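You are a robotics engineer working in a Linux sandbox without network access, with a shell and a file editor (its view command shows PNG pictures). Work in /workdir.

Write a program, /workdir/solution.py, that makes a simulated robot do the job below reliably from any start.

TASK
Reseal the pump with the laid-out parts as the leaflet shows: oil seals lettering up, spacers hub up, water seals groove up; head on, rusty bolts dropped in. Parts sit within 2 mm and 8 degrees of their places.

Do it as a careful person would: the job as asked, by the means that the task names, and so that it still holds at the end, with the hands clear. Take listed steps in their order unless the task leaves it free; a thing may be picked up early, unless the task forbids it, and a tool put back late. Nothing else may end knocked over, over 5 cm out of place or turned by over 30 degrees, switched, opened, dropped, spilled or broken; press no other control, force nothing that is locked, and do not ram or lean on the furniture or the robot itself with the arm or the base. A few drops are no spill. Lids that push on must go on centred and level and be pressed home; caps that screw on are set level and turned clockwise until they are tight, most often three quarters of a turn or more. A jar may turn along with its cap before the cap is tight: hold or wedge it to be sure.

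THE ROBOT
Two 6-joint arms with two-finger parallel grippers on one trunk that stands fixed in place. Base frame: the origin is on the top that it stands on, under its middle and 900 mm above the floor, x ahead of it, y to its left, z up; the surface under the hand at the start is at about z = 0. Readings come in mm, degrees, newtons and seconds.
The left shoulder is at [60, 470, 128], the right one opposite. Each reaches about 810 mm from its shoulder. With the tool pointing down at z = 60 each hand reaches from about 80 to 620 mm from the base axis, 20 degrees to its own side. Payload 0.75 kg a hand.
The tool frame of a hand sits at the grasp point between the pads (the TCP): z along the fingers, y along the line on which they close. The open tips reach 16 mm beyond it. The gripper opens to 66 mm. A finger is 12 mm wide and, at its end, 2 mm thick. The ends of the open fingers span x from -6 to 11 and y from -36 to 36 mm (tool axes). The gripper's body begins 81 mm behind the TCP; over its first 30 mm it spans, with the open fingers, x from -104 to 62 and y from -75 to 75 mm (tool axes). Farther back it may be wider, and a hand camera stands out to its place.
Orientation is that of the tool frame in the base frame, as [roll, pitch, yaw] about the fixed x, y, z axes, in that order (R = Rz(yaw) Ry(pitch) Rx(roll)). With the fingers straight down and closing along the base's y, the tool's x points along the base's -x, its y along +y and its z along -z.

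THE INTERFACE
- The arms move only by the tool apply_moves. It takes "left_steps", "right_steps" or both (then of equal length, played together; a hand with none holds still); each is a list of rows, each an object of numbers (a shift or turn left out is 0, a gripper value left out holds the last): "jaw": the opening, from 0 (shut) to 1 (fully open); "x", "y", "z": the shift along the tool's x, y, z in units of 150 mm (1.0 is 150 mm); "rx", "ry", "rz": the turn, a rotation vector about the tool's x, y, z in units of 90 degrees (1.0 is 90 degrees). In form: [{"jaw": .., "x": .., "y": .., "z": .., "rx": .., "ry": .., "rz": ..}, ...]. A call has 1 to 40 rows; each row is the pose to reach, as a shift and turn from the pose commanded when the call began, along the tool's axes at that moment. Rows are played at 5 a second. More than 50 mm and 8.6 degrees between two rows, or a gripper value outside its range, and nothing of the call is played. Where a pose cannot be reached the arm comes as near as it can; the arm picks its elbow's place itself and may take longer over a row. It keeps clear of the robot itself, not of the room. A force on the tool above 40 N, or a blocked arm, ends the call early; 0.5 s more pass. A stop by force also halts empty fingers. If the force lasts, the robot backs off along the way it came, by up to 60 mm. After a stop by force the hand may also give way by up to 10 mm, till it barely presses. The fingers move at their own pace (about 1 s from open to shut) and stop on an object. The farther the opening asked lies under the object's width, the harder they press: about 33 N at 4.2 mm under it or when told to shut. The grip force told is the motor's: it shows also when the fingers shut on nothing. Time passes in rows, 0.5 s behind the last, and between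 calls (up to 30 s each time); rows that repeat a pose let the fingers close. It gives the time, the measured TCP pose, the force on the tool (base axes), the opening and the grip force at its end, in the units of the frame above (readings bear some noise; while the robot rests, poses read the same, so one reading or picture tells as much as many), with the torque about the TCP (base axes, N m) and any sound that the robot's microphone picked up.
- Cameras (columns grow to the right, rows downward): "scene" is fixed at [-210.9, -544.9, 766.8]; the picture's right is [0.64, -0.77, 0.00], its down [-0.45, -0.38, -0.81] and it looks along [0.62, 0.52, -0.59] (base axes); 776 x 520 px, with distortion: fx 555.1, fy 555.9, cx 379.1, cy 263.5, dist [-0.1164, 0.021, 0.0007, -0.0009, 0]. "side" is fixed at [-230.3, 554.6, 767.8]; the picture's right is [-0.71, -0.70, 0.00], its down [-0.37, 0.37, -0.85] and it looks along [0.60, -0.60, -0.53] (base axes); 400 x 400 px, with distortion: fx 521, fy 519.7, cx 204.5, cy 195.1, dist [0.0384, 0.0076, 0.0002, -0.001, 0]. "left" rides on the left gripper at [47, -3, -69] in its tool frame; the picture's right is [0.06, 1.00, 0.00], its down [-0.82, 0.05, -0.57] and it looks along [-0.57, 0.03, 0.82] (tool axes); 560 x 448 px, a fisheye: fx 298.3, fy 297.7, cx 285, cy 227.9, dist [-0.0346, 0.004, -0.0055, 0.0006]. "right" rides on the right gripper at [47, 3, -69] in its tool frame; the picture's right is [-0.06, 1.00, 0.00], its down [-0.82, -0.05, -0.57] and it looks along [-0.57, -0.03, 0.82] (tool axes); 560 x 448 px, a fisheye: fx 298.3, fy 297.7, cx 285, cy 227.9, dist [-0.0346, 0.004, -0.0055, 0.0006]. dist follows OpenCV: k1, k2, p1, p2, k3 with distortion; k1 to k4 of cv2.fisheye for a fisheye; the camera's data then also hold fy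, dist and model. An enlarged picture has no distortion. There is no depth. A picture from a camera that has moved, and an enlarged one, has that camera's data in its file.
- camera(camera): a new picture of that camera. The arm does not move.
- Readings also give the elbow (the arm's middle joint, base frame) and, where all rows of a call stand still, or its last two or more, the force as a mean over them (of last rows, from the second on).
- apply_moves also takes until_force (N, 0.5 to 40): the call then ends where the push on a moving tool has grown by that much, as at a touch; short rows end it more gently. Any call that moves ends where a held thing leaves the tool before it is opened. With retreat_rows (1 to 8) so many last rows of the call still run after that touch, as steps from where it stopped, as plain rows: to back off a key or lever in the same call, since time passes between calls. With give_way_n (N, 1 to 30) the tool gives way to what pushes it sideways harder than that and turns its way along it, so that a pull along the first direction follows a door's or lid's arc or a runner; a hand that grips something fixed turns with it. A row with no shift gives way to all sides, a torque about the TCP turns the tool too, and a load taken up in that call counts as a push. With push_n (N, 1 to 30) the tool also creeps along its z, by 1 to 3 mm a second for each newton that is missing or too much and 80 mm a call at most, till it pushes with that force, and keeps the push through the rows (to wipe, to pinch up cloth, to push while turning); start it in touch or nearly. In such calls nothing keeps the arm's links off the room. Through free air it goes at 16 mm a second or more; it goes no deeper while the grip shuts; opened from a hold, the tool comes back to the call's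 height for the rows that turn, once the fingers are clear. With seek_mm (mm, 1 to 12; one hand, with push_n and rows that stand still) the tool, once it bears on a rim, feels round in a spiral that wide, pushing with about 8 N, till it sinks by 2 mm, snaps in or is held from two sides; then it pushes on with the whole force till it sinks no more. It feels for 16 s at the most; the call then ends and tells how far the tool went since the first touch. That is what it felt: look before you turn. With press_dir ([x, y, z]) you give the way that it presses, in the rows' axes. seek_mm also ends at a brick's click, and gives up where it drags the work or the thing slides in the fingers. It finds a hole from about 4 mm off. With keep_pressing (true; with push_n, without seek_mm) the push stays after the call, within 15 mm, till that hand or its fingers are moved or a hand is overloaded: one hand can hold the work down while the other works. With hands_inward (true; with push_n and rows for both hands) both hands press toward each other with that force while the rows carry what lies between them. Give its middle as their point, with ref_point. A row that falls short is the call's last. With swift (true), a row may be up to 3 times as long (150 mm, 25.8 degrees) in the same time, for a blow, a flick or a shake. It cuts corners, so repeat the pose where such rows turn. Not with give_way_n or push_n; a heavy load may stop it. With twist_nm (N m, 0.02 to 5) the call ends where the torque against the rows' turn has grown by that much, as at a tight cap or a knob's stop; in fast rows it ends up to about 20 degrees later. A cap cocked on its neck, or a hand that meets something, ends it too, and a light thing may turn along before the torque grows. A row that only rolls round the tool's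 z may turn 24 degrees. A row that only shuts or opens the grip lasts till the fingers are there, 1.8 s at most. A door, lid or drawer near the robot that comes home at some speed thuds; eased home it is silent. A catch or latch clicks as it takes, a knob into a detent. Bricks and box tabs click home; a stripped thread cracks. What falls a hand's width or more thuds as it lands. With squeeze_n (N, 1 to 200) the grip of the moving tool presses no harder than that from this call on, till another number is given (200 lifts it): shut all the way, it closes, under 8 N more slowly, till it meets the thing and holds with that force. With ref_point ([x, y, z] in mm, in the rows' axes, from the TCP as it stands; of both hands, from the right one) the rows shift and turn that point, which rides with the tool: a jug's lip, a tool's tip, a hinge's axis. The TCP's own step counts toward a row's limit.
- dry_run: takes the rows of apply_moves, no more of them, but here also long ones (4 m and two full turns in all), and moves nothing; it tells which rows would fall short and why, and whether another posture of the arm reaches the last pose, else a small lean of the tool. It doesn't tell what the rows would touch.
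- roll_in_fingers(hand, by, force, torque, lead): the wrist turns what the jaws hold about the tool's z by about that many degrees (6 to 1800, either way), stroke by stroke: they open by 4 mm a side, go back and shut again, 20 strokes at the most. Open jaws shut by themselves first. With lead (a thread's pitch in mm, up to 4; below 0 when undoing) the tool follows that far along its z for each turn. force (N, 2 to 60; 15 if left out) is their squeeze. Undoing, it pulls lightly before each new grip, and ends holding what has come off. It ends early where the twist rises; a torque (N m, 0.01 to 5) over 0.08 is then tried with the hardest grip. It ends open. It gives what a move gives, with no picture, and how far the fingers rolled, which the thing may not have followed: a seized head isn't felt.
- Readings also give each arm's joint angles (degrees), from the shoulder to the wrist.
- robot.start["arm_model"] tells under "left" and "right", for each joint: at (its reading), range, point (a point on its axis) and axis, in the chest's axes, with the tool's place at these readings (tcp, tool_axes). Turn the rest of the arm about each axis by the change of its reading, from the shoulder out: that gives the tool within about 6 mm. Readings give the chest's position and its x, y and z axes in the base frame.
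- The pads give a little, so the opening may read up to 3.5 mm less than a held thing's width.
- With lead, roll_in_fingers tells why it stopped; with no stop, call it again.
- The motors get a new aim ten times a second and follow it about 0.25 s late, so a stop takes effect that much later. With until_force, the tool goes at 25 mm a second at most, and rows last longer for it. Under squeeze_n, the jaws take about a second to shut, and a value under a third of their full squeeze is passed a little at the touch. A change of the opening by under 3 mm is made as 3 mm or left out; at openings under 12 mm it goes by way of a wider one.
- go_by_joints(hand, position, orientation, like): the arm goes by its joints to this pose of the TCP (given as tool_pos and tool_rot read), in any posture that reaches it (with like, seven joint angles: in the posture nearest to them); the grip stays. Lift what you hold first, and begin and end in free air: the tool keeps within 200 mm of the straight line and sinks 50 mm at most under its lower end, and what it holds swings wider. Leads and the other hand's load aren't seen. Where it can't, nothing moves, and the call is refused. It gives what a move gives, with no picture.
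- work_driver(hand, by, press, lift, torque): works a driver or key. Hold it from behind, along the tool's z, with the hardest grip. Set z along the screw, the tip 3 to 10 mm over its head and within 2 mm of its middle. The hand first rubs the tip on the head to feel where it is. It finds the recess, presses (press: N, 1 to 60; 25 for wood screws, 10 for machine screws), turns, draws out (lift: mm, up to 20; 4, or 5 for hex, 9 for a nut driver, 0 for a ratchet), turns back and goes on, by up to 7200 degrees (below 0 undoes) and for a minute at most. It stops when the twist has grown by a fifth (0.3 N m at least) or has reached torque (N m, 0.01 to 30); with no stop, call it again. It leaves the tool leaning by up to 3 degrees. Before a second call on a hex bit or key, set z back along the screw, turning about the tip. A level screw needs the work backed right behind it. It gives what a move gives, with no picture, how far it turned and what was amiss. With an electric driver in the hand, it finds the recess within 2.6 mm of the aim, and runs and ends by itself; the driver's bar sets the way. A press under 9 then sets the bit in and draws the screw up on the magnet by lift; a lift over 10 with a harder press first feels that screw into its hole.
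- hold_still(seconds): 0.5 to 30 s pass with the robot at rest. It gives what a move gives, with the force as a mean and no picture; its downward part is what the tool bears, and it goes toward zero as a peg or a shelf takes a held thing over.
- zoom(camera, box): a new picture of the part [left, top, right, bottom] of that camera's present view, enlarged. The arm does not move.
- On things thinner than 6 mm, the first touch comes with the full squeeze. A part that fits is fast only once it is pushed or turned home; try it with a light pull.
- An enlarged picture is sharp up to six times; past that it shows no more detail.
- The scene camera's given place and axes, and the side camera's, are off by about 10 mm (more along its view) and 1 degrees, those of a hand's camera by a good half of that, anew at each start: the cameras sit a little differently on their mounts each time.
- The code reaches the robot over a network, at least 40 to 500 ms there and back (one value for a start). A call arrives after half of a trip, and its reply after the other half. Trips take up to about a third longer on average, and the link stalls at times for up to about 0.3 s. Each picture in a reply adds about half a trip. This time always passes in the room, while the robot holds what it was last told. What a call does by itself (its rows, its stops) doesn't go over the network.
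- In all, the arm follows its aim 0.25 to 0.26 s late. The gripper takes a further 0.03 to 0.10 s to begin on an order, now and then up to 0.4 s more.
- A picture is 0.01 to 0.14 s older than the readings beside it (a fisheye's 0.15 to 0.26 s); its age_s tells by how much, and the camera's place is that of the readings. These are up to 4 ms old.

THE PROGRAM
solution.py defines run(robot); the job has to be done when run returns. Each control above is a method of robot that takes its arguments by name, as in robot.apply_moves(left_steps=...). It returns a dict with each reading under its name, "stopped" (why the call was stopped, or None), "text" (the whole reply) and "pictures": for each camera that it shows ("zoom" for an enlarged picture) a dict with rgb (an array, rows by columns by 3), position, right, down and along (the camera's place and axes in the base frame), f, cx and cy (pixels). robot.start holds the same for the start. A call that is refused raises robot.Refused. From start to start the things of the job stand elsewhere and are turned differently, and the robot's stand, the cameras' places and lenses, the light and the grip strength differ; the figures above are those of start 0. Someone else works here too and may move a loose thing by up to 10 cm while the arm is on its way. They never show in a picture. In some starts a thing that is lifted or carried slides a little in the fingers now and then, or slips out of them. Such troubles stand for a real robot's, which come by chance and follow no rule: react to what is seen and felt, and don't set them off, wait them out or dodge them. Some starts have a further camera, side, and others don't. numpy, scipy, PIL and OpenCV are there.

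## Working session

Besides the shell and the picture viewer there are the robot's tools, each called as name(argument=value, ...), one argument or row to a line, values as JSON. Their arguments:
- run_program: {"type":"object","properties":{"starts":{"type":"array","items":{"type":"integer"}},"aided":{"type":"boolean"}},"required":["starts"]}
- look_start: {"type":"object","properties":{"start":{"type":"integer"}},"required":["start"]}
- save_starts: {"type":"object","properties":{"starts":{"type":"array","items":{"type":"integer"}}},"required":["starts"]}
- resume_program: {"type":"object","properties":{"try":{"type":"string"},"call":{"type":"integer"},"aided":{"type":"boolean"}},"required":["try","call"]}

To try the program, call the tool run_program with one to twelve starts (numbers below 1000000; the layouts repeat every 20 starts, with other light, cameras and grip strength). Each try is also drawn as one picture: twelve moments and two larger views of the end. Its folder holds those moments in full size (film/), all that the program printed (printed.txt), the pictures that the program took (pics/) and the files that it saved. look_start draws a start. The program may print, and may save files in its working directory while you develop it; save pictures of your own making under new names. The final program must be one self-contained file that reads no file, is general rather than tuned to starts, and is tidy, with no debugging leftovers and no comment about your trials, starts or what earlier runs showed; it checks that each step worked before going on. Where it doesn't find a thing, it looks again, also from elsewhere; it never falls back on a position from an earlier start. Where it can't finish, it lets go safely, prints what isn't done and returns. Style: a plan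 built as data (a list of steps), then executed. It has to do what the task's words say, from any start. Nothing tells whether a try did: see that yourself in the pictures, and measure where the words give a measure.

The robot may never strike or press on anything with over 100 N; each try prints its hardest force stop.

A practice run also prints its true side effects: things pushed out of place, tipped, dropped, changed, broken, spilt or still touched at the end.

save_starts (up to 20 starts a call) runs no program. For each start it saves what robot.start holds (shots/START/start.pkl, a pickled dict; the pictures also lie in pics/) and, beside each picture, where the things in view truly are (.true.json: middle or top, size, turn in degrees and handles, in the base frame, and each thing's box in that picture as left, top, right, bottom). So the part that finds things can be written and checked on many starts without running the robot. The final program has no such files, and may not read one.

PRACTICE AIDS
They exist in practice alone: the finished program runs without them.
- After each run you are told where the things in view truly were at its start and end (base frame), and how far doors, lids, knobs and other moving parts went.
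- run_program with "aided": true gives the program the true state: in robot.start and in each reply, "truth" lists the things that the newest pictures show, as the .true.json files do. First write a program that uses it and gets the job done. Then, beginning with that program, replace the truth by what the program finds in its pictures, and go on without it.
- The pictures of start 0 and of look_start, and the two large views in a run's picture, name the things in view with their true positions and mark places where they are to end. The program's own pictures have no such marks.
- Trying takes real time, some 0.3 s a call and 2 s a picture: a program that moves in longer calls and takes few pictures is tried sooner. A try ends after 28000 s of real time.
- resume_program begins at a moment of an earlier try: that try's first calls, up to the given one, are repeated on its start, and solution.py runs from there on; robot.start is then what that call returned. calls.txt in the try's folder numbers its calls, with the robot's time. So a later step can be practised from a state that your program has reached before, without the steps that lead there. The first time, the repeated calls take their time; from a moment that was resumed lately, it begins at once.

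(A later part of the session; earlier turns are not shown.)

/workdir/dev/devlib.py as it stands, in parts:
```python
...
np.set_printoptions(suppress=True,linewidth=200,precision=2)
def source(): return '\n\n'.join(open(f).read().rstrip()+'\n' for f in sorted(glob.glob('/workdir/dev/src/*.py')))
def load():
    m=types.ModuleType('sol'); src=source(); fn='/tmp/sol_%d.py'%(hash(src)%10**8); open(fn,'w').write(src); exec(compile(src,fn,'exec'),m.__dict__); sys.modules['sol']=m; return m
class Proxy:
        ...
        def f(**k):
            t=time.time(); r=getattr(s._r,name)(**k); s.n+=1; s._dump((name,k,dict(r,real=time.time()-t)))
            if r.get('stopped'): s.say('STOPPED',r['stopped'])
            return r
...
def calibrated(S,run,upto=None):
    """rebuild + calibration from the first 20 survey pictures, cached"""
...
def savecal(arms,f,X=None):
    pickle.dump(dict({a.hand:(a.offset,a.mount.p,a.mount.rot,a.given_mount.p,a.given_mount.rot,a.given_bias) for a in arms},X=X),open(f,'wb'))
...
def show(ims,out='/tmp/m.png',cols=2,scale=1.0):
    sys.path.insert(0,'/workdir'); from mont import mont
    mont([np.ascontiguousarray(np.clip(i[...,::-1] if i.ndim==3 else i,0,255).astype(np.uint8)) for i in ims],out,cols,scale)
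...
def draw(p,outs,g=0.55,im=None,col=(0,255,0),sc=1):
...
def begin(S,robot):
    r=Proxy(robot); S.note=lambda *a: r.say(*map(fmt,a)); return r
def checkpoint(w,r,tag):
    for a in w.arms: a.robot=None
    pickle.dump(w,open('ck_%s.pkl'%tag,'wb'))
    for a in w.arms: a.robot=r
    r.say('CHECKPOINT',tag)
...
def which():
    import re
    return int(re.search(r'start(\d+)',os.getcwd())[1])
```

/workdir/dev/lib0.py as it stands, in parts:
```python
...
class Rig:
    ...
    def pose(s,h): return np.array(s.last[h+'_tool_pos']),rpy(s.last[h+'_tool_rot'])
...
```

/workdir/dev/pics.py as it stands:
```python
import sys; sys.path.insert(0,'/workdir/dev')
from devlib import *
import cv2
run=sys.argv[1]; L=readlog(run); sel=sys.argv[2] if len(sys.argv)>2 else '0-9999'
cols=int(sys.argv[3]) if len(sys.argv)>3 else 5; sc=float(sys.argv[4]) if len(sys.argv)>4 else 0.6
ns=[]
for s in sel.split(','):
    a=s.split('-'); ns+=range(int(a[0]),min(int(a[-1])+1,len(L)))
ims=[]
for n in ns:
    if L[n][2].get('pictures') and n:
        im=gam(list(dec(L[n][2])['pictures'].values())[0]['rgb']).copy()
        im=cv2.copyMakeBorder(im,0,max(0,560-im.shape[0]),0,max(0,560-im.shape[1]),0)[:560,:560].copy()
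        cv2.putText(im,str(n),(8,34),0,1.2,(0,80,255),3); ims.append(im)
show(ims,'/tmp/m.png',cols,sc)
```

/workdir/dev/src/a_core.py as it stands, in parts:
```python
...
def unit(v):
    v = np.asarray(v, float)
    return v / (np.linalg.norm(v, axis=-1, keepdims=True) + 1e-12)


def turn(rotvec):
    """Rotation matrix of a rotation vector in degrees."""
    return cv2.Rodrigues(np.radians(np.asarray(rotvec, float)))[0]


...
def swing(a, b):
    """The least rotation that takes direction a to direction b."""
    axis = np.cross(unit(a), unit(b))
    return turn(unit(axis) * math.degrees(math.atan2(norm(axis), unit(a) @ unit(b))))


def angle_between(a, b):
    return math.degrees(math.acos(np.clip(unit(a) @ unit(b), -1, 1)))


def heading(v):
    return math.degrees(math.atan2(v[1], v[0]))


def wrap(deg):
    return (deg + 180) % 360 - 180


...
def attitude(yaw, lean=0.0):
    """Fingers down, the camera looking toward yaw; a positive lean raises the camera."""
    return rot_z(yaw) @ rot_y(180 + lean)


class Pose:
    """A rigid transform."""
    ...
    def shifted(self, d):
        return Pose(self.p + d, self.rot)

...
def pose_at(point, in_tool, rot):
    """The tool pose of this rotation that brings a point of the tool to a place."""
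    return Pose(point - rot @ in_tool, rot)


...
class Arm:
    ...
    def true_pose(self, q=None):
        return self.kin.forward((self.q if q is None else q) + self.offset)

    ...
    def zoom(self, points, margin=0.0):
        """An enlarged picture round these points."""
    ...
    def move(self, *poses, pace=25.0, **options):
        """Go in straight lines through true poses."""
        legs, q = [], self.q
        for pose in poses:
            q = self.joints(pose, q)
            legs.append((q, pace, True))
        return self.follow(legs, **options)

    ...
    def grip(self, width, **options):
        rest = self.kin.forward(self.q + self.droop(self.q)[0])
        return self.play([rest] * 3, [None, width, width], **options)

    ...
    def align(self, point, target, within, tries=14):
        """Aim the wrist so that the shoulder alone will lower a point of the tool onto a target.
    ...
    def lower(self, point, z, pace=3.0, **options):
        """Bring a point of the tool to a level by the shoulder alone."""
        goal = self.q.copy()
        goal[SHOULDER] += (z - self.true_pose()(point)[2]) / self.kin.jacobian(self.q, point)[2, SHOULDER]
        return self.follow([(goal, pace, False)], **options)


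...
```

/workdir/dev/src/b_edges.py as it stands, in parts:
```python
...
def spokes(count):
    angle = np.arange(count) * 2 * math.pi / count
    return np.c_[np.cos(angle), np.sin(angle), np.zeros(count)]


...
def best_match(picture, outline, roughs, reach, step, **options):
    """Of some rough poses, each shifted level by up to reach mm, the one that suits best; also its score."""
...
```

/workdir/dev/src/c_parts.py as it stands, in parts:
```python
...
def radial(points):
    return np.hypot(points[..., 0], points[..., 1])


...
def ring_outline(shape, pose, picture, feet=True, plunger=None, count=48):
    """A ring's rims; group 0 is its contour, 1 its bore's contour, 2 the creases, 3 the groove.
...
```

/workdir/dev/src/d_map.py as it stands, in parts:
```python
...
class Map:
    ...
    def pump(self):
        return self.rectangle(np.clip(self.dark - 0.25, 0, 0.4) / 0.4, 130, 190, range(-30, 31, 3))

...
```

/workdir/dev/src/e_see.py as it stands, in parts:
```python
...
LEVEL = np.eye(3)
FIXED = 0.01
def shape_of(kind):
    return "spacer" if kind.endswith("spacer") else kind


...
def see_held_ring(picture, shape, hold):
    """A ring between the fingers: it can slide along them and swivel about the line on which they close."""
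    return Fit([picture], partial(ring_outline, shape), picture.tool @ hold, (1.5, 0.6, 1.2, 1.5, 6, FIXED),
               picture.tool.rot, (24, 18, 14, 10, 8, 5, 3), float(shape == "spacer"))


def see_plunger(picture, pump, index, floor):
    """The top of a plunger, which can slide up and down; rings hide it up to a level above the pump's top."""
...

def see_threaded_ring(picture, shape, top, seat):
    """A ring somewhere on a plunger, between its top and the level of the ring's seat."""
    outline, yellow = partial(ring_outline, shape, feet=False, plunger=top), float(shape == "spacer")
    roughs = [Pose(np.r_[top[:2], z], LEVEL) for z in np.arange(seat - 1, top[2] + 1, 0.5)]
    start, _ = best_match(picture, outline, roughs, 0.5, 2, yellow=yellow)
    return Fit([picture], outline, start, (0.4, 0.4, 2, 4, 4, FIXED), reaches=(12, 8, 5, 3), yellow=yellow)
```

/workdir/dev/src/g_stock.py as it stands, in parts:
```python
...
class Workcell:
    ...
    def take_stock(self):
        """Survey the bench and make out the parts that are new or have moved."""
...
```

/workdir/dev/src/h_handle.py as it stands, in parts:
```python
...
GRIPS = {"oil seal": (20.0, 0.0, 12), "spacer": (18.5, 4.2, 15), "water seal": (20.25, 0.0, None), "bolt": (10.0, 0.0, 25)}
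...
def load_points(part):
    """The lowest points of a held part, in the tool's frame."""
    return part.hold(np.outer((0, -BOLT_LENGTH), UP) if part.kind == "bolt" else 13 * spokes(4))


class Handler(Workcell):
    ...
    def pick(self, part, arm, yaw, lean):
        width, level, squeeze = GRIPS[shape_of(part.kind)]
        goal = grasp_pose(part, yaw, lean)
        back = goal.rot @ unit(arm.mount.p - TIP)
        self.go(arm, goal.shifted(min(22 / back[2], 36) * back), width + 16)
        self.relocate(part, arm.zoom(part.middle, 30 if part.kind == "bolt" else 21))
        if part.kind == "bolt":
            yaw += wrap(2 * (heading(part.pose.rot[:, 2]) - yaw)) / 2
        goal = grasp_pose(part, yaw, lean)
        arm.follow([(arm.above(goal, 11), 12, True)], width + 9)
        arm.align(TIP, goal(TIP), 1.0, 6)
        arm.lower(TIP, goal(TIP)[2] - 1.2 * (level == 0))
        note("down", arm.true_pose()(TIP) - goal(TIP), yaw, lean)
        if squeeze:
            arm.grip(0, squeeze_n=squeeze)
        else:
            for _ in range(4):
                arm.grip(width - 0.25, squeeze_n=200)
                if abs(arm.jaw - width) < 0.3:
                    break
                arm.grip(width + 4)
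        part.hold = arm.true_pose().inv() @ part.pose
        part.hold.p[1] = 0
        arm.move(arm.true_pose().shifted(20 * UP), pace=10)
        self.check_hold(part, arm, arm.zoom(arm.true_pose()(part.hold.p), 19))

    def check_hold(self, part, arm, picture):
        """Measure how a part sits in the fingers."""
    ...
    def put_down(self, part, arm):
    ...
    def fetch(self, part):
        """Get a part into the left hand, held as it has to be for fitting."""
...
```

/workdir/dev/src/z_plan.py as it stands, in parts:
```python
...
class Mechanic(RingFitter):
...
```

```bash
cd /workdir && for s in 12 16 17; do echo == $s; grep -E "RESULT|tap|after|STOP" runs/023_start$s/out.txt; tail -2 runs/023_start$s/out.txt; done
```

```text
== 12
[91] RESULT oil seal straight end [ 1.01 -0.46  0.51] z0 21.68 ring 16.87 tilt 1.10 0.46 plunger 22.42 0.63
[95]   tap 2 [-1.03  0.07 -2.89] ring 16.65 0.38 plunger 21.68 0.67
[97]   tap 4.50 [-0.95 -0.03 -3.38] ring 12.64 0.28 plunger 19.42 0.67
[99]   tap 8 [-1.11  0.37 -8.27] ring 12.77 0.18 plunger 21.91 0.50
[102]   after 7.70 0.37 plunger 20.94 0.55
[102]   after 7.70 0.37 plunger 20.94 0.55
[112] hold oil seal [ 1.8  -1.   17.11] [-0.33  0.31  0.17] 5.43 0.19 jaw 18.20
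== 16
[90] RESULT oil seal straight end [-0.25 -0.13 -0.24] z0 20.52 ring 17.97 tilt 0.44 0.39 plunger 21.03 0.86
[95]   tap 2 [-0.61  0.25 -0.14] ring 11.62 0.55 plunger 18.04 0.77
[97]   tap 4.50 [-0.44  0.14 -3.65] ring 8.93 0.26 plunger 14.38 0.82
[99]   tap 8 [-0.23  0.08 -4.14] ring 8.85 0.31 plunger 12.73 0.83
[102]   after 9.92 0.67 plunger 15.05 0.81
[131] RESULT oil seal short end [ 0.13 -0.45 -1.29] z0 13.06 ring -0.96 tilt 0.48 0.92 plunger 14.50 0.80
[160] RESULT oil seal half end [-0.19 -0.58 -0.93] z0 12.86 ring 10.87 tilt 6.98 0.44 plunger 18.75 0.64
[164]   tap 2 [ 0.26 -0.07 -0.9 ] ring 6.32 0.60 plunger 12.30 0.84
[166]   tap 4.50 [ 0.76 -0.43 -2.99] ring -1.42 0.47 plunger 13.15 0.87
[168]   tap 8 [ 0.47 -0.31 -9.16] ring -0.27 0.25 plunger 13.39 0.88
[171]   after -0.91 1.00 plunger 15.15 0.77
[211] RESULT oil seal straight end [-0.28 -0.09 -0.35] z0 16.51 ring -0.84 tilt 0.60 1.00 plunger 18.23 0.85
[239] RESULT oil seal short end [ 0.2  -0.39 -2.19] z0 16.84 ring -0.70 tilt 0.70 1.00 plunger 17.31 0.83
[272] RESULT oil seal half end [ 0.08 -0.77 -0.92] z0 16.26 ring 12.16 tilt 0.25 0.58 plunger 22.49 0.68
[278]   tap 2 [ 0.89 -0.32 -1.49] ring 7.41 0.63 plunger 13.52 0.59
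[280]   tap 4.50 [-0.06 -0.04 -4.68] ring -1.33 0.24 plunger 13.13 0.87
[282]   tap 8 [-0.31  0.08 -9.86] ring 1.31 0.24 plunger 13.51 0.92
[285]   after -0.27 1.00 plunger 15.42 0.67
[315] RESULT oil seal straight end [ 0.77 -0.62  0.25] z0 13.55 ring 11.00 tilt 3.84 0.54 plunger 20.28 0.70
[321]   tap 2 [ 0.28 -0.05 -3.07] ring -1.48 0.36 plunger 12.80 0.89
[323]   tap 4.50 [ 0.81 -0.44 -3.79] ring -1.30 0.36 plunger 13.05 0.87
[325]   tap 8 [ 1.25  0.13 -7.88] ring -1.06 0.47 plunger 13.22 0.95
[328]   after -1.16 1.00 plunger 13.40 0.83
[354] RESULT oil seal short end [ 0.46 -0.76 -1.13] z0 13.01 ring 10.68 tilt 9.71 0.85 plunger 18.86 0.62
[358]   tap 2 [ 0.68  0.1  -1.01] ring -0.96 0.38 plunger 13.25 0.86
[360]   tap 4.50 [ 0.69 -0.   -5.13] ring 0.30 0.39 plunger 13.15 0.81
[362]   tap 8 [ 0.92 -0.04 -8.17] ring -0.86 0.26 plunger 13.04 0.86
[365]   after -0.55 1.00 plunger 13.52 0.79
[397] RESULT oil seal half end [ 0.16 -0.71 -1.01] z0 13.00 ring 11.16 tilt 11.17 0.81 plunger 17.31 0.68
[403]   tap 2 [ 0.87 -0.33  0.44] ring 9.05 0.56 plunger 18.19 0.76
[405]   tap 4.50 [ 0.56  0.39 -5.97] ring -0.93 0.25 plunger 13.27 0.88
[407]   tap 8 [ 1.36  0.23 -7.25] ring 0.23 0.52 plunger 12.99 0.93
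[410]   after -0.85 1.00 plunger 13.87 0.82
[444] RESULT oil seal straight end [ 0.32 -0.3  -0.11] z0 13.69 ring -0.86 tilt 0.69 1.00 plunger 15.09 0.82
[471] RESULT oil seal short end [ 0.02 -0.29 -2.07] z0 13.19 ring 0.19 tilt 0.88 1.00 plunger 14.14 0.80
[509] RESULT oil seal half end [ 0.14 -0.53 -1.15] z0 13.26 ring 10.60 tilt 6.26 0.47 plunger 17.94 0.67
[513]   tap 2 [-0.26  0.25  1.68] ring 8.68 0.36 plunger 19.00 0.68
[515]   tap 4.50 [-0.24  0.86  0.92] ring 9.52 0.50 plunger 17.68 0.62
[517]   tap 8 [-0.27  1.7  -8.14] ring -0.92 0.21 plunger 13.14 0.86
[520]   after -0.76 1.00 plunger 14.58 0.82
[557] RESULT water seal straight end [ 0.87 -0.11 -1.55] z0 13.13 ring 10.89 tilt 3.35 0.43 plunger 13.99 0.71
[561]   tap 2 [-2.26 -1.5   0.48] ring 12.39 0.45 plunger 14.49 0.67
[563]   tap 4.50 [-2.45 -1.54 -1.15] ring 9.82 0.40 plunger 13.62 0.70
[565]   tap 8 [-2.05 -1.83 -1.96] ring 9.55 0.30 plunger 12.78 0.80
[568]   after 11.36 0.32 plunger 20.25 0.63
[568]   after 11.36 0.32 plunger 20.25 0.63
[579] hold water seal [ 3.06 -1.14 17.21] [-0.4  -0.61 -0.21] 1.42 0.08 jaw 19.10
== 17
[82] RESULT oil seal straight end [ 0.3  -0.46 -0.39] z0 20.31 ring 16.80 tilt 6.13 0.86 plunger 22.52 0.58
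[89]   tap 2 [-0.89 -0.1  -1.69] ring -1.06 0.86 plunger 18.25 0.88
[92]   after -0.75 1.00 plunger 19.47 0.85
[119] RESULT oil seal short end [-0.29 -0.19 -1.24] z0 22.05 ring -0.74 tilt 0.66 1.00 plunger 21.64 0.87
[151] RESULT oil seal half end [ 0.19 -0.51  0.61] z0 21.99 ring 19.83 tilt 7.36 0.54 plunger 22.33 0.64
[159]   tap 2 [-0.79  0.43 -0.63] ring 16.00 0.44 plunger 22.62 0.62
[161]   tap 4.50 [-0.58  0.29 -3.82] ring 13.47 0.38 plunger 21.75 0.61
[163]   tap 8 [-0.22  0.12 -5.71] ring 13.07 0.43 plunger 22.37 0.74
[166]   after 11.68 0.57 plunger 19.50 0.70
[166]   after 11.68 0.57 plunger 19.50 0.70
[172] hold oil seal [ 2.81  0.55 14.78] [-0.27 -0.21 -0.13] 2.72 0.26 jaw 19.30
```

```bash
cd /workdir && python dev/pics.py 023_start16 86-102,156-168,268-278,350-358 7 0.39
```

```text
(no output)
```

View /tmp/m.png

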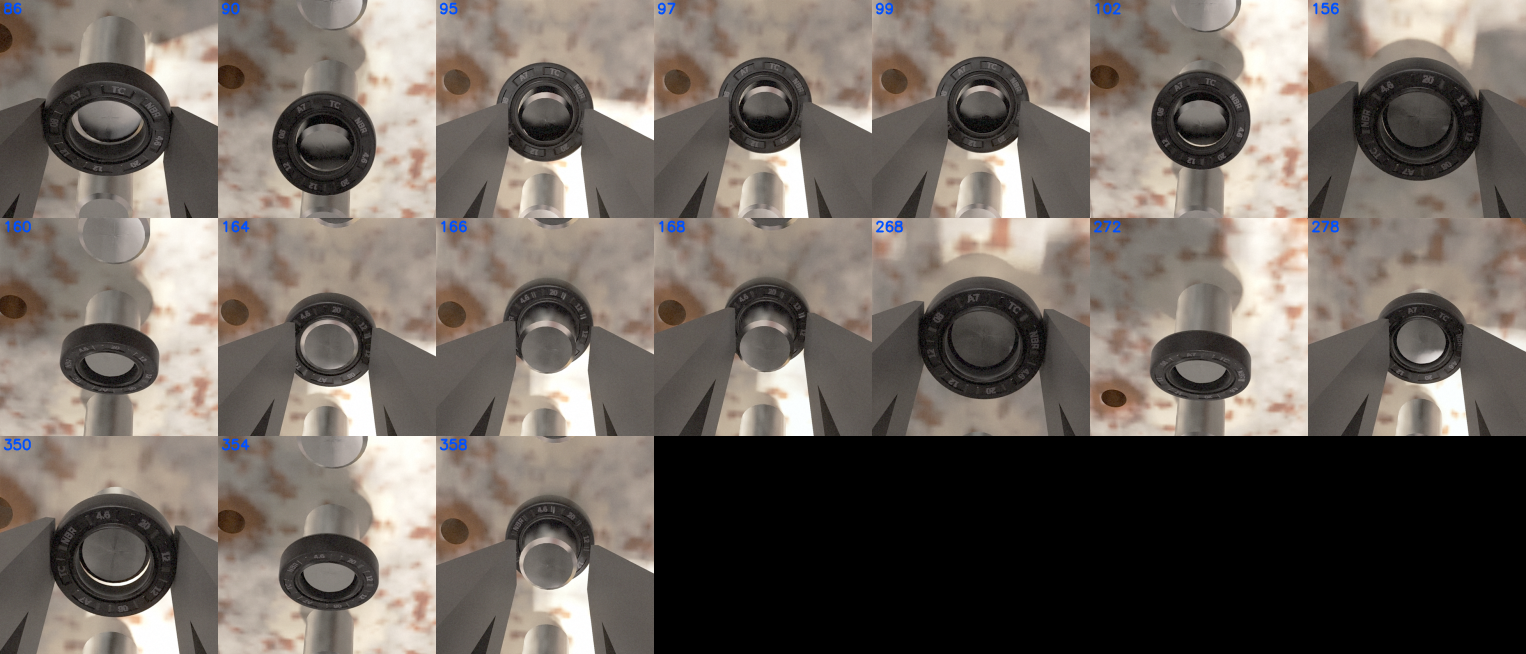

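```bash
cd /workdir && python - <<'E'
p='dev/src/e_see.py'; s=open(p).read()
s=s[:s.index('def see_threaded_ring')]+'''def see_threaded_ring(picture, shape, top, seat):
    """A ring on a plunger: level at any height down to its seat, or hanging askew from the plunger's top."""
    outline, yellow = partial(ring_outline, shape, plunger=top), float(shape == "spacer")
    level = [Pose(np.r_[top[:2], z], LEVEL) for z in np.arange(seat - 1, top[2] + 1, 0.7)]
    askew = [Pose(top + 0.07 * tilt * low - 1.5 * UP, turn(np.cross(UP, low) * tilt))
             for tilt in (7, 14, 22) for low in spokes(12)]
    starts = [best_match(picture, outline, roughs, reach, 2, yellow=yellow)[0] for roughs, reach in ((level, 0.6), (askew, 2.5))]
    fits = [Fit([picture], outline, start, (0.6, 0.6, 1.5, 4, 4, FIXED), reaches=(10, 8, 6, 4, 3), yellow=yellow)
            for start in starts]
    return fits[int(fits[1].share > fits[0].share + 0.03)]
'''
open(p,'w').write(s)
E
cat > /tmp/t6.py <<'E'
import sys; sys.path.insert(0,'/workdir/dev')
from devlib import *
import cv2
S=load(); ims=[]
for run,items in (('023_start16',[(90,1,20.5,0),(102,1,13.5,0),(131,1,13.5,0),(160,1,13.5,0),(272,2,16.3,0),(315,1,13.5,0),(354,1,13.5,0),(397,1,13.5,0),(509,2,13.5,0),(557,1,13.5,1),(568,1,13.5,1)]),('023_start12',[(91,1,21.6,0),(102,1,14,0)]),('023_start17',[(82,1,20.5,0),(151,1,22,0),(166,1,15,0)]),('022_start0',[(97,1,18,0),(241,0,14,2),(274,1,13.8,2),(194,1,13.8,3),(174,0,14,3)])):
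    L,arms,P=calibrated(S,run); PP={p.n:p for p in P}; w=pickle.load(open(f'/workdir/runs/{run}/ck_0.pkl','rb'))
    for n,i,z,k in items:
        shape=['oil seal','water seal','water seal','spacer'][k]; seat=w.pump.p[2]+[0,0,12.7,4.6][k]; top=w.pump(np.r_[S.PLUNGERS[i,:2],z])
        t=time.time(); f=S.see_threaded_ring(PP[n],shape,top,seat); ax=f.pose.rot[:,2]
        print(run,n,f.pose.p-top,'tilt %.1f low %.0f'%(S.angle_between(ax,S.UP),S.heading(ax)),round(f.share,2),'%.1fs'%(time.time()-t))
        im=draw(PP[n],S.ring_outline(shape,f.pose,PP[n],plunger=top))[100:480,90:470].copy(); cv2.putText(im,str(n),(5,25),0,0.9,(255,0,0),2); ims.append(im)
show(ims,'/tmp/m.png',7,0.56)
E
python /tmp/t6.py
```

```text
023_start16 90 [ 0.25 -0.28 -1.45] tilt 23.1 low 114 0.76 0.3s
023_start16 102 [ 0.23  0.29 -1.47] tilt 16.1 low 111 0.84 0.2s
023_start16 131 [  0.95  -0.97 -14.24] tilt 3.0 low -85 0.86 0.2s
023_start16 160 [ 0.24 -0.89 -1.77] tilt 15.5 low -97 0.63 0.2s
023_start16 272 [ 0.43 -0.87 -1.48] tilt 21.5 low -91 0.59 0.3s
023_start16 315 [ 0.12 -1.55 -1.57] tilt 12.9 low -39 0.69 0.2s
023_start16 354 [ 0.49  0.02 -1.16] tilt 11.9 low -83 0.61 0.2s
023_start16 397 [ 0.49 -1.11 -1.78] tilt 14.6 low -92 0.72 0.2s
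023_start16 509 [ 0.51  0.19 -1.56] tilt 22.0 low -88 0.64 0.2s
023_start16 557 [ 0.37 -0.01 -1.51] tilt 23.9 low 29 0.83 0.4s
023_start16 568 [ 0.51 -0.41 -1.55] tilt 28.3 low 6 0.83 0.4s
023_start12 91 [ 0.91  1.13 -1.51] tilt 24.3 low -31 0.41 0.3s
023_start12 102 [-0.77 -0.43 -1.34] tilt 24.0 low -0 0.42 0.2s
023_start17 82 [-0.21 -1.26 -3.53] tilt 9.3 low -42 0.78 0.3s
023_start17 151 [-0.08 -1.92 -1.78] tilt 14.6 low -84 0.8 0.3s
023_start17 166 [-0.16  0.05 -1.62] tilt 14.1 low -90 0.56 0.2s
022_start0 97 [-0.76  1.39 -1.54] tilt 7.4 low -89 0.49 0.2s
022_start0 241 [-0.57  0.07 -1.27] tilt 0.5 low -87 0.87 0.3s
022_start0 274 [-0.41  0.8  -1.13] tilt 4.9 low 110 0.73 0.3s
022_start0 194 [-0.19  1.84 -1.66] tilt 27.1 low 114 0.53 0.6s
022_start0 174 [-0.16 -0.45 -9.56] tilt 0.2 low -1 0.83 0.6s
```

View /tmp/m.png

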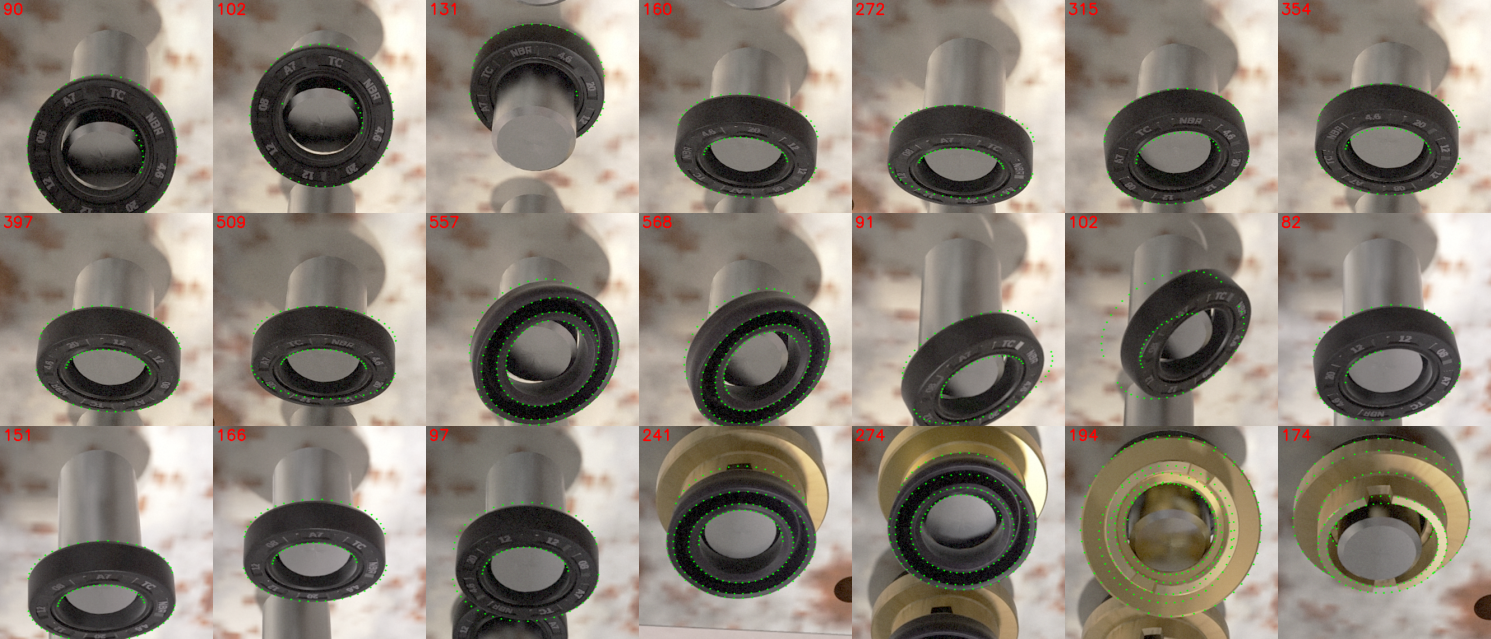

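```bash
cd /workdir && python - <<'E'
p='dev/src/e_see.py'; s=open(p).read()
s=s.replace('''    askew = [Pose(top + 0.07 * tilt * low - 1.5 * UP, turn(np.cross(UP, low) * tilt))
             for tilt in (7, 14, 22) for low in spokes(12)]''','''    askew = [Pose(top + 0.7 * low - (1 + 0.07 * tilt) * UP, turn(np.cross(UP, low) * tilt))
             for tilt in (7, 14, 21, 28, 35) for low in spokes(16)]''').replace("(0.6, 0.6, 1.5, 4, 4, FIXED), reaches=(10, 8, 6, 4, 3)","(0.8, 0.8, 3, 6, 6, FIXED), reaches=(12, 10, 8, 6, 4, 3)")
open(p,'w').write(s)
p='dev/src/h_handle.py'; s=open(p).read()
old=s[s.index("        if squeeze:\n"):s.index("        arm.move(arm.true_pose().shifted(20 * UP), pace=10)")]
s=s.replace(old+'''        arm.move(arm.true_pose().shifted(20 * UP), pace=10)
        self.check_hold(part, arm, arm.zoom(arm.true_pose()(part.hold.p), 19))
''','''        self.take(part, arm)

    def take(self, part, arm):
        """Close the fingers on a part that is between them, and lift it."""
        width, _, squeeze = GRIPS[shape_of(part.kind)]
'''+old+'''        arm.move(arm.true_pose().shifted(5 * UP), arm.true_pose().shifted(OPT.get("lift", 20) * UP), pace=5)
        self.check_hold(part, arm, arm.zoom(arm.true_pose()(part.hold.p), 19))
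''').replace("width, level, squeeze = GRIPS","width, level, _ = GRIPS")
open(p,'w').write(s)
E
python /tmp/t6.py | cut -c5-; cat > dev/exp7.py <<'E'
import sys; sys.path.insert(0,'/workdir/dev')
from devlib import *
S=load(); S.OPT={}
from sol import *
note=lambda *a: S.note(*a)
VAR={'short':[(2,2.2,22),(-1.0,-0.3,22),(-0.8,-1.5,11),(-0.4,-2,2)],
 'hinge':[(2.5,3.5,30),(2.2,0.9,30),(-2,0.7,30),(-2,-0.5,15),(-1.5,-1.8,0)],
 'over':[(2.5,3.5,26),(2.2,0.6,26),(-2,0.4,26),(-2,-0.8,10),(-1.5,-1.8,-5),(-0.5,-2.3,-2)]}
def look(w,shape,index):
    arm,top=w.left,w.plungers[index]; seat=w.pump.p[2]
    rot=attitude(heading(-w.pump.rot[:,1]),-5); middle=np.r_[top[:2],(seat+top[2])/2]
    arm.move(pose_at(middle,TIP+38*unit(TIP-arm.mount.p),rot),jaw=40,pace=12)
    pic=arm.zoom(middle,22); f=see_threaded_ring(pic,shape,top,seat); g=see_plunger(pic,w.pump,index,0)
    return f,g
def trial(w,part,index,var):
    arm,shape,ahead=w.left,shape_of(part.kind),-w.pump.rot[:,1]
    def ring_at(forward,up,tilt):
        rot=attitude(heading(ahead),math.degrees(math.asin(part.hold.rot[0,2])))
        rot=turn(np.cross(UP,ahead)*tilt)@swing(rot@part.hold.rot[:,2],UP)@rot
        return pose_at(w.plungers[index]+forward*ahead+up*UP,part.hold.p,rot)
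    w.go(arm,ring_at(15,16,11),load=load_points(part))
    pic=arm.zoom([w.plungers[index],arm.true_pose()(part.hold.p)],15); w.check_hold(part,arm,pic)
    f=see_plunger(pic,w.pump,index,0); w.plungers[index]=top=f.pose.p; z0=w.pump.inv()(top)[2]
    path=[ring_at(*v) for v in VAR[var]]; T=VAR[var][0][2]
    arm.move(ring_at(2,13,T),ring_at(2,9,T),pace=6); arm.align(part.hold.p,path[0](part.hold.p),0.6,6); arm.move(*path,pace=1.5)
    end=arm.true_pose()(part.hold.p)-top
    pic=arm.zoom(top,17); f=see_held_ring(pic,shape,part.hold); ax=f.pose.rot[:,2]; pre=(math.degrees(ax@ahead),f.share,f.pose.p-top)
    arm.grip(arm.jaw+6,squeeze_n=200); part.hold=None; arm.move(arm.true_pose().shifted(10*UP),pace=5)
    f,g=look(w,shape,index); z=f.pose.p[2]-w.pump.p[2]; ax=f.pose.rot[:,2]
    note('RESULT',shape[:3],var,'OK  ' if z<2 else 'HANG','end',end,'z0',z0,'pre',pre,'ring',z,'tilt',angle_between(ax,UP),int(heading(ax)),f.share,'plunger',w.pump.inv()(g.pose.p)[2] if z<2 else '-')
    part.pose=f.pose
    if z<2: rot=attitude(heading(ahead)); part.pose=Pose(f.pose.p,LEVEL); S.OPT['lift']=32
    else:
        yaw=min((heading(ax),heading(-ax)),key=lambda y:abs(wrap(y+50))); rot=swing(UP,ax)@attitude(yaw,0)
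        if angle_between(ax,UP)>15: rot=swing(UP,unit(ax+UP))@attitude(yaw,0)
    base=part.pose.p; goal=pose_at(base-0.5*UP,TIP+0.6*EY,rot)
    arm.move(goal.shifted(28*UP),goal.shifted(10*UP),jaw=28,pace=10); arm.align(TIP,goal(TIP),0.5,6); arm.lower(TIP,goal(TIP)[2])
    w.take(part,arm); S.OPT['lift']=20; w.put_down(part,arm)
def run(robot):
    r=begin(S,robot); w=S.Mechanic(r)
    try: w.take_stock()
    finally: savecal(w.arms,'cal.pkl')
    checkpoint(w,r,0)
    for kind,count in (('oil seal',9),('water seal',9)):
        for i in range(count):
            part=min([p for p in w.parts if p.kind==kind],key=lambda p:S.radial(p.middle-w.pump.p))
            var=list(VAR)[(i+which())%3]
            try: w.fetch(part); trial(w,part,1+(i//3)%2,var)
            except S.Lost as e:
                note('RESULT lost',e); w.left.grip(40,squeeze_n=200); part.hold=None
                if S.radial(part.pose.p-w.pump.p)<60: return
E
cp dev/exp7.py solution.py
```

```text
start16 90 [ 0.03 -0.66 -1.42] tilt 32.9 low 95 0.97 0.4s
start16 102 [-0.01 -0.81 -2.05] tilt 31.9 low 91 1.0 0.4s
start16 131 [  0.95  -1.21 -14.64] tilt 3.2 low -89 0.89 0.4s
start16 160 [ 0.2  -1.48 -2.39] tilt 15.2 low -97 0.76 0.4s
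start16 272 [ 0.6  -1.97 -2.64] tilt 21.1 low -93 0.64 0.4s
start16 315 [ 0.11 -1.67 -1.7 ] tilt 12.7 low -39 0.68 0.4s
start16 354 [ 0.34 -1.09 -2.34] tilt 11.2 low -86 0.7 0.4s
start16 397 [ 0.46 -1.77 -2.4 ] tilt 14.8 low -92 0.87 0.4s
start16 509 [ 0.62 -0.87 -2.72] tilt 21.5 low -89 0.62 0.4s
start16 557 [ 0.39 -0.52 -2.02] tilt 23.9 low 31 0.82 0.7s
start16 568 [ 0.55 -1.19 -2.37] tilt 28.1 low 7 0.81 0.7s
start12 91 [ 0.11 -0.79 -2.92] tilt 28.4 low -22 0.53 0.4s
start12 102 [ 0.84 -1.92 -3.3 ] tilt 35.7 low -2 0.82 0.4s
start17 82 [-0.15 -1.48 -3.67] tilt 10.1 low -42 0.84 0.4s
start17 151 [ 0.04 -2.53 -2.37] tilt 14.3 low -81 0.88 0.5s
start17 166 [-0.11 -0.87 -2.53] tilt 13.8 low -88 0.73 0.4s
start0 97 [-0.4   0.22 -1.5 ] tilt 1.3 low -174 0.47 0.5s
start0 241 [-0.54 -0.1  -1.45] tilt 0.4 low -90 0.86 0.7s
start0 274 [-0.42  0.82 -1.09] tilt 5.0 low 108 0.74 0.6s
start0 194 [-0.26  0.51 -2.76] tilt 38.8 low 93 0.79 1.1s
start0 174 [-0.15 -0.53 -9.65] tilt 0.2 low 21 0.84 1.1s
```

run_program(
  starts=[12,16,17],
)

```text
start 12: the program ran to its end; ended at 337 s after 153 calls; force stops 0; side effects: none; picture: runs/024_start12/film.png
truly, at the start (base frame, mm): oil seal middle [346.0, -165.0, 2.0], turned 93.0 degrees; oil seal middle [265.0, -184.0, 2.0], turned 132.0 degrees; oil seal middle [429.0, 63.0, 2.0], turned -132.0 degrees; clean brass spacer middle [481.0, -129.0, 4.0], turned -175.0 degrees; clean brass spacer middle [397.0, 175.0, 4.0], turned 135.0 degrees; scuffed brass spacer middle [304.0, -112.0, 4.0], turned 102.0 degrees; water seal middle [271.0, 85.0, 3.0], turned -84.0 degrees; water seal middle [278.0, 189.0, 3.0], turned -153.0 degrees; water seal middle [221.0, -11.0, 3.0], turned 85.0 degrees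; brass pump head middle [518.0, 149.0, 24.0], turned 105.0 degrees; rusty bolt middle [478.0, 23.0, 4.0], turned -4.0 degrees; rusty bolt middle [354.0, 130.0, 4.0], turned -1.0 degrees; rusty bolt middle [299.0, 123.0, 4.0], turned -179.0 degrees; rusty bolt middle [219.0, 116.0, 4.0], turned -68.0 degrees; rusty bolt middle [215.0, 57.0, 4.0], turned -68.0 degrees; right pump plunger middle [390.0, 280.0, 84.0], slid to -3.5 (shut -4.0, open 4.0)
truly, at the end (base frame, mm): oil seal middle [346.0, -165.0, 2.0], turned 93.0 degrees; oil seal middle [265.0, -184.0, 2.0], turned 132.0 degrees; oil seal middle [520.0, 55.0, 2.0], turned -134.0 degrees; clean brass spacer middle [481.0, -129.0, 4.0], turned -175.0 degrees; clean brass spacer middle [397.0, 175.0, 4.0], turned 135.0 degrees; scuffed brass spacer middle [304.0, -112.0, 4.0], turned 102.0 degrees; water seal middle [271.0, 85.0, 3.0], turned -84.0 degrees; water seal middle [392.0, 326.0, 92.0], turned 15.0 degrees; water seal middle [221.0, -11.0, 3.0], turned 85.0 degrees; brass pump head middle [518.0, 149.0, 24.0], turned 105.0 degrees; rusty bolt middle [478.0, 23.0, 4.0], turned -4.0 degrees; rusty bolt middle [354.0, 130.0, 4.0], turned -1.0 degrees; rusty bolt middle [299.0, 123.0, 4.0], turned -179.0 degrees; rusty bolt middle [219.0, 116.0, 4.0], turned -68.0 degrees; rusty bolt middle [215.0, 57.0, 4.0], turned -68.0 degrees; middle pump plunger middle [390.0, 310.0, 91.0], slid to 3.4 (shut -4.0, open 4.0)
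truly, parts that move: right pump plunger slides from -4 (shut) to 4 (open) mm: -3.5 at the start, -3.5 to -3.5 on the way, -3.5 at the end; left pump plunger slides from -4 (shut) to 4 (open) mm: -0 at the start, -0 to -0 on the way, -0 at the end; torn carton flap turns from 0 (shut) to 120 (open) degrees: -0 at the start, -0 to -0 on the way, -0 at the end; middle pump plunger slides from -4 (shut) to 4 (open) mm: 3.5 at the start, 3.4 to 3.5 on the way, 3.4 at the end

start 16: the program ran to its end; ended at 829 s after 460 calls; force stops 0; side effects: none; picture: runs/024_start16/film.png
truly, at the start (base frame, mm): oil seal middle [437.0, -51.0, 2.0], turned -37.0 degrees; oil seal middle [513.0, 76.0, 2.0], turned -78.0 degrees; oil seal middle [217.0, -161.0, 2.0], turned -88.0 degrees; clean brass spacer middle [424.0, 70.0, 4.0], turned 20.0 degrees; clean brass spacer middle [342.0, -73.0, 6.0], turned 33.0 degrees; scuffed brass spacer middle [333.0, -248.0, 4.0], turned -93.0 degrees; water seal middle [474.0, 89.0, 3.0], turned -177.0 degrees; water seal middle [268.0, -159.0, 3.0], turned -65.0 degrees; water seal middle [369.0, 80.0, 3.0], turned -98.0 degrees; brass pump head middle [567.0, -40.0, 24.0], turned 170.0 degrees; rusty bolt middle [435.0, -15.0, 4.0], turned 1.0 degrees; rusty bolt middle [368.0, 11.0, 4.0], turned 4.0 degrees; rusty bolt middle [305.0, 19.0, 4.0], turned -178.0 degrees; rusty bolt middle [240.0, 20.0, 4.0], turned -75.0 degrees; rusty bolt middle [221.0, -52.0, 4.0], turned -94.0 degrees; middle pump plunger middle [390.0, 210.0, 91.0], slid to 3.5 (shut -4.0, open 4.0)
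truly, at the end (base frame, mm): oil seal middle [437.0, -51.0, 2.0], turned -37.0 degrees; oil seal middle [273.0, 168.0, 2.0], turned 121.0 degrees; oil seal middle [217.0, -161.0, 2.0], turned -88.0 degrees; clean brass spacer middle [424.0, 70.0, 4.0], turned 20.0 degrees; clean brass spacer middle [342.0, -73.0, 6.0], turned 33.0 degrees; scuffed brass spacer middle [333.0, -248.0, 4.0], turned -93.0 degrees; water seal middle [215.0, 180.0, 3.0], turned 127.0 degrees; water seal middle [268.0, -159.0, 3.0], turned -65.0 degrees; water seal middle [390.0, 242.0, 101.0], turned -101.0 degrees; brass pump head middle [567.0, -40.0, 24.0], turned 170.0 degrees; rusty bolt middle [435.0, -15.0, 4.0], turned 1.0 degrees; rusty bolt middle [368.0, 11.0, 4.0], turned 4.0 degrees; rusty bolt middle [305.0, 19.0, 4.0], turned -178.0 degrees; rusty bolt middle [240.0, 20.0, 4.0], turned -75.0 degrees; rusty bolt middle [221.0, -52.0, 4.0], turned -94.0 degrees; left pump plunger middle [390.0, 240.0, 87.0], slid to -0.4 (shut -4.0, open 4.0)
truly, parts that move: middle pump plunger slides from -4 (shut) to 4 (open) mm: 3.5 at the start, -3.4 to 4.2 on the way, -3.4 at the end; torn carton flap turns from 0 (shut) to 120 (open) degrees: -0 at the start, -0 to -0 on the way, -0 at the end; left pump plunger slides from -4 (shut) to 4 (open) mm: -0 at the start, -0.4 to 0.6 on the way, -0.4 at the end; right pump plunger slides from -4 (shut) to 4 (open) mm: -3.5 at the start, -3.5 to -3.5 on the way, -3.5 at the end

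start 17: the program ran to its end; ended at 638 s after 359 calls; force stops 0; side effects: none; picture: runs/024_start17/film.png
truly, at the start (base frame, mm): oil seal middle [301.0, -231.0, 2.0], turned 148.0 degrees; oil seal middle [387.0, -24.0, 2.0], turned 88.0 degrees; oil seal middle [274.0, 46.0, 2.0], turned 36.0 degrees; clean brass spacer middle [211.0, -69.0, 4.0], turned 137.0 degrees; clean brass spacer middle [343.0, 125.0, 4.0], turned 59.0 degrees; scuffed brass spacer middle [400.0, 106.0, 4.0], turned 43.0 degrees; water seal middle [253.0, 141.0, 3.0], turned 6.0 degrees; water seal middle [476.0, -164.0, 3.0], turned 79.0 degrees; water seal middle [418.0, 42.0, 3.0], turned -161.0 degrees; brass pump head middle [564.0, 78.0, 24.0], turned 115.0 degrees; rusty bolt middle [467.0, 31.0, 4.0], turned -23.0 degrees; rusty bolt middle [348.0, 63.0, 4.0], turned 4.0 degrees; rusty bolt middle [283.0, 83.0, 4.0], turned 172.0 degrees; rusty bolt middle [225.0, 68.0, 4.0], turned -102.0 degrees; rusty bolt middle [229.0, 10.0, 4.0], turned -80.0 degrees; right pump plunger middle [390.0, 230.0, 84.0], slid to -3.5 (shut -4.0, open 4.0)
truly, at the end (base frame, mm): oil seal middle [301.0, -231.0, 2.0], turned 148.0 degrees; oil seal middle [387.0, -24.0, 2.0], turned 88.0 degrees; oil seal middle [281.0, 205.0, 2.0], turned 80.0 degrees; clean brass spacer middle [211.0, -69.0, 4.0], turned 137.0 degrees; clean brass spacer middle [343.0, 125.0, 4.0], turned 59.0 degrees; scuffed brass spacer middle [400.0, 106.0, 4.0], turned 43.0 degrees; water seal middle [393.0, 276.0, 92.0], turned -23.0 degrees; water seal middle [476.0, -164.0, 3.0], turned 79.0 degrees; water seal middle [418.0, 42.0, 3.0], turned -161.0 degrees; brass pump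 head middle [564.0, 78.0, 24.0], turned 115.0 degrees; rusty bolt middle [467.0, 31.0, 4.0], turned -23.0 degrees; rusty bolt middle [348.0, 63.0, 4.0], turned 4.0 degrees; rusty bolt middle [283.0, 83.0, 4.0], turned 172.0 degrees; rusty bolt middle [225.0, 68.0, 4.0], turned -102.0 degrees; rusty bolt middle [229.0, 10.0, 4.0], turned -80.0 degrees; middle pump plunger middle [390.0, 260.0, 92.0], slid to 4.2 (shut -4.0, open 4.0)
truly, parts that move: right pump plunger slides from -4 (shut) to 4 (open) mm: -3.5 at the start, -3.5 to -3.5 on the way, -3.5 at the end; left pump plunger slides from -4 (shut) to 4 (open) mm: -0 at the start, -0 to 4.2 on the way, 4.2 at the end; torn carton flap turns from 0 (shut) to 120 (open) degrees: -0 at the start, -0 to -0 on the way, -0 at the end; middle pump plunger slides from -4 (shut) to 4 (open) mm: 3.5 at the start, 0.7 to 4.2 on the way, 4.2 at the end
```

```bash
cd /workdir && for s in 12 16 17; do echo == $s; grep -E "RESULT|STOP" runs/024_start$s/out.txt | sed 's/RESULT//; s/  */ /g'; done
```

```text
== 12
[64] lost the oil seal is not where it lay
[67] lost the oil seal is not where it lay
[70] lost the oil seal is not where it lay
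[73] lost the oil seal is not where it lay
[76] lost the oil seal is not where it lay
[79] lost the oil seal is not where it lay
[82] lost the oil seal is not where it lay
[85] lost the oil seal is not where it lay
[88] lost the oil seal is not where it lay
[105] wat short HANG end [ 0.35 0.7 -1.4 ] z0 21.08 pre [-1.11 0.71 [ 0.31 0.68 -1.91]] ring 18.51 tilt 40.19 86 0.80 plunger -
[114] STOPPED stopped in row 3 (left hand): the held thing left the tool; the commanded pose is now the measured one
[145] wat hinge OK end [ 0.67 2.57 -1.33] z0 20.43 pre [-11.40 0.80 [ 0.69 2.09 -0.68]] ring 0.26 tilt 0.23 -54 0.10 plunger 20.82
[152] lost the water seal is not in the fingers
== 16
[80] oil hinge OK end [ 0.13 -0.68 -0.89] z0 20.61 pre [2.78 0.68 [ 0.12 -0.47 -0.93]] ring -1.36 tilt 2.44 -91 0.94 plunger 21.48
[110] oil over OK end [ 0.13 -0.5 -1.5 ] z0 21.25 pre [-1.44 0.67 [ 0.19 -0.64 -1.55]] ring -1.30 tilt 2.35 -88 0.91 plunger 22.08
[137] oil short OK end [ 0.09 -0.27 -1.38] z0 21.38 pre [5.21 0.62 [ 0.33 -0.31 -1.71]] ring -1.26 tilt 2.15 -91 0.94 plunger 22.42
[170] oil hinge OK end [ 0.2 -0.59 -1.49] z0 17.12 pre [3.01 0.65 [ 0.36 -0.58 -2.06]] ring -1.41 tilt 2.41 -93 0.91 plunger 17.50
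[201] oil over OK end [ 0.07 -0.28 -2.47] z0 17.50 pre [3.98 0.61 [ 0. -0.03 -2.54]] ring -1.15 tilt 2.28 -89 0.91 plunger 17.89
[233] oil short HANG end [ 0.43 -0.57 -1.86] z0 17.62 pre [5.37 0.61 [ 0.31 -0.2 -2.31]] ring 14.64 tilt 5.25 -96 0.79 plunger -
[265] oil hinge OK end [ 0.33 -0.41 -0.45] z0 21.03 pre [3.08 0.62 [-0.06 -0.2 -1.15]] ring -0.87 tilt 2.08 -92 0.91 plunger 22.75
[290] oil over OK end [ 0.02 -0.24 -1.4 ] z0 21.18 pre [2.29 0.62 [ 0.18 -0.31 -1.87]] ring -0.64 tilt 2.71 82 0.69 plunger 22.10
[316] oil short HANG end [-0.14 -1.05 0.18] z0 14.07 pre [2.08 0.75 [-0.19 -1.46 0.02]] ring 11.64 tilt 17.81 -89 0.69 plunger -
[340] lost the water seal is not in the fingers
[360] wat over HANG end [ 0.35 0.25 -1.7 ] z0 14.35 pre [-3.96 0.68 [ 0.51 0.54 -0.52]] ring 12.96 tilt 16.76 100 0.79 plunger -
[389] lost the water seal is not in the fingers
[410] wat hinge HANG end [ 0.3 0.62 -0.87] z0 17.35 pre [2.31 0.47 [0.25 1.41 0.35]] ring 16.11 tilt 46.75 87 0.88 plunger -
[414] STOPPED stopped in row 3 (left hand): the held thing left the tool; the commanded pose is now the measured one
[442] wat over HANG end [-0.02 1.11 -2.79] z0 17.19 pre [-10.51 0.74 [-0.06 1.71 0.41]] ring 16.27 tilt 32.61 88 0.79 plunger -
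[459] lost the water seal is not in the fingers
== 17
[83] oil over HANG end [-0.55 -0.54 -2.5 ] z0 20.56 pre [1.06 0.50 [-0.44 -0.28 -2.48]] ring 17.07 tilt 4.14 -156 1.00 plunger -
[115] oil short HANG end [-0.11 -0.94 -1.06] z0 21.66 pre [1.33 0.66 [ 0.14 -1.06 -1.11]] ring 18.80 tilt 19.80 -67 0.88 plunger -
[143] oil hinge OK end [-0.18 0.04 -1.58] z0 21.01 pre [3.45 0.58 [-0.2 -0.31 -2.15]] ring -1.16 tilt 2.72 -86 0.88 plunger 21.17
[176] oil over OK end [-0.15 -0.29 -2.7 ] z0 17.23 pre [-0.66 0.53 [-0.39 -0.17 -2.96]] ring -1.45 tilt 3.14 -77 0.89 plunger 18.23
[203] oil short HANG end [ 0.07 -0.53 -1.23] z0 21.70 pre [5.58 0.60 [-0.02 0.04 -1.62]] ring 17.87 tilt 7.28 -80 1.00 plunger -
[234] oil hinge OK end [-0.18 -0.46 -1.06] z0 21.84 pre [3.54 0.60 [-0.16 -0.12 -1.57]] ring -1.33 tilt 3.01 -81 0.86 plunger 22.35
[267] oil over OK end [-0.63 -0.21 -2.65] z0 16.37 pre [1.24 0.59 [-0.57 0.08 -2.83]] ring -0.44 tilt 3.31 106 0.68 plunger 19.44
[295] oil short OK end [-0.49 -0.55 -1.85] z0 21.74 pre [7.30 0.55 [-0.21 -0.31 -2.11]] ring -1.10 tilt 3.33 -80 0.89 plunger 21.83
[323] oil hinge OK end [-0.45 -0.09 -1.55] z0 21.93 pre [3.37 0.55 [-0.12 0.1 -1.95]] ring -0.64 tilt 4.31 93 0.81 plunger 21.83
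[352] wat over HANG end [ 0.19 2.73 -2.18] z0 21.92 pre [-6.71 0.77 [ 0.35 2.03 -2.44]] ring 19.11 tilt 1.16 158 0.11 plunger -
[358] lost the water seal is not in the fingers
```

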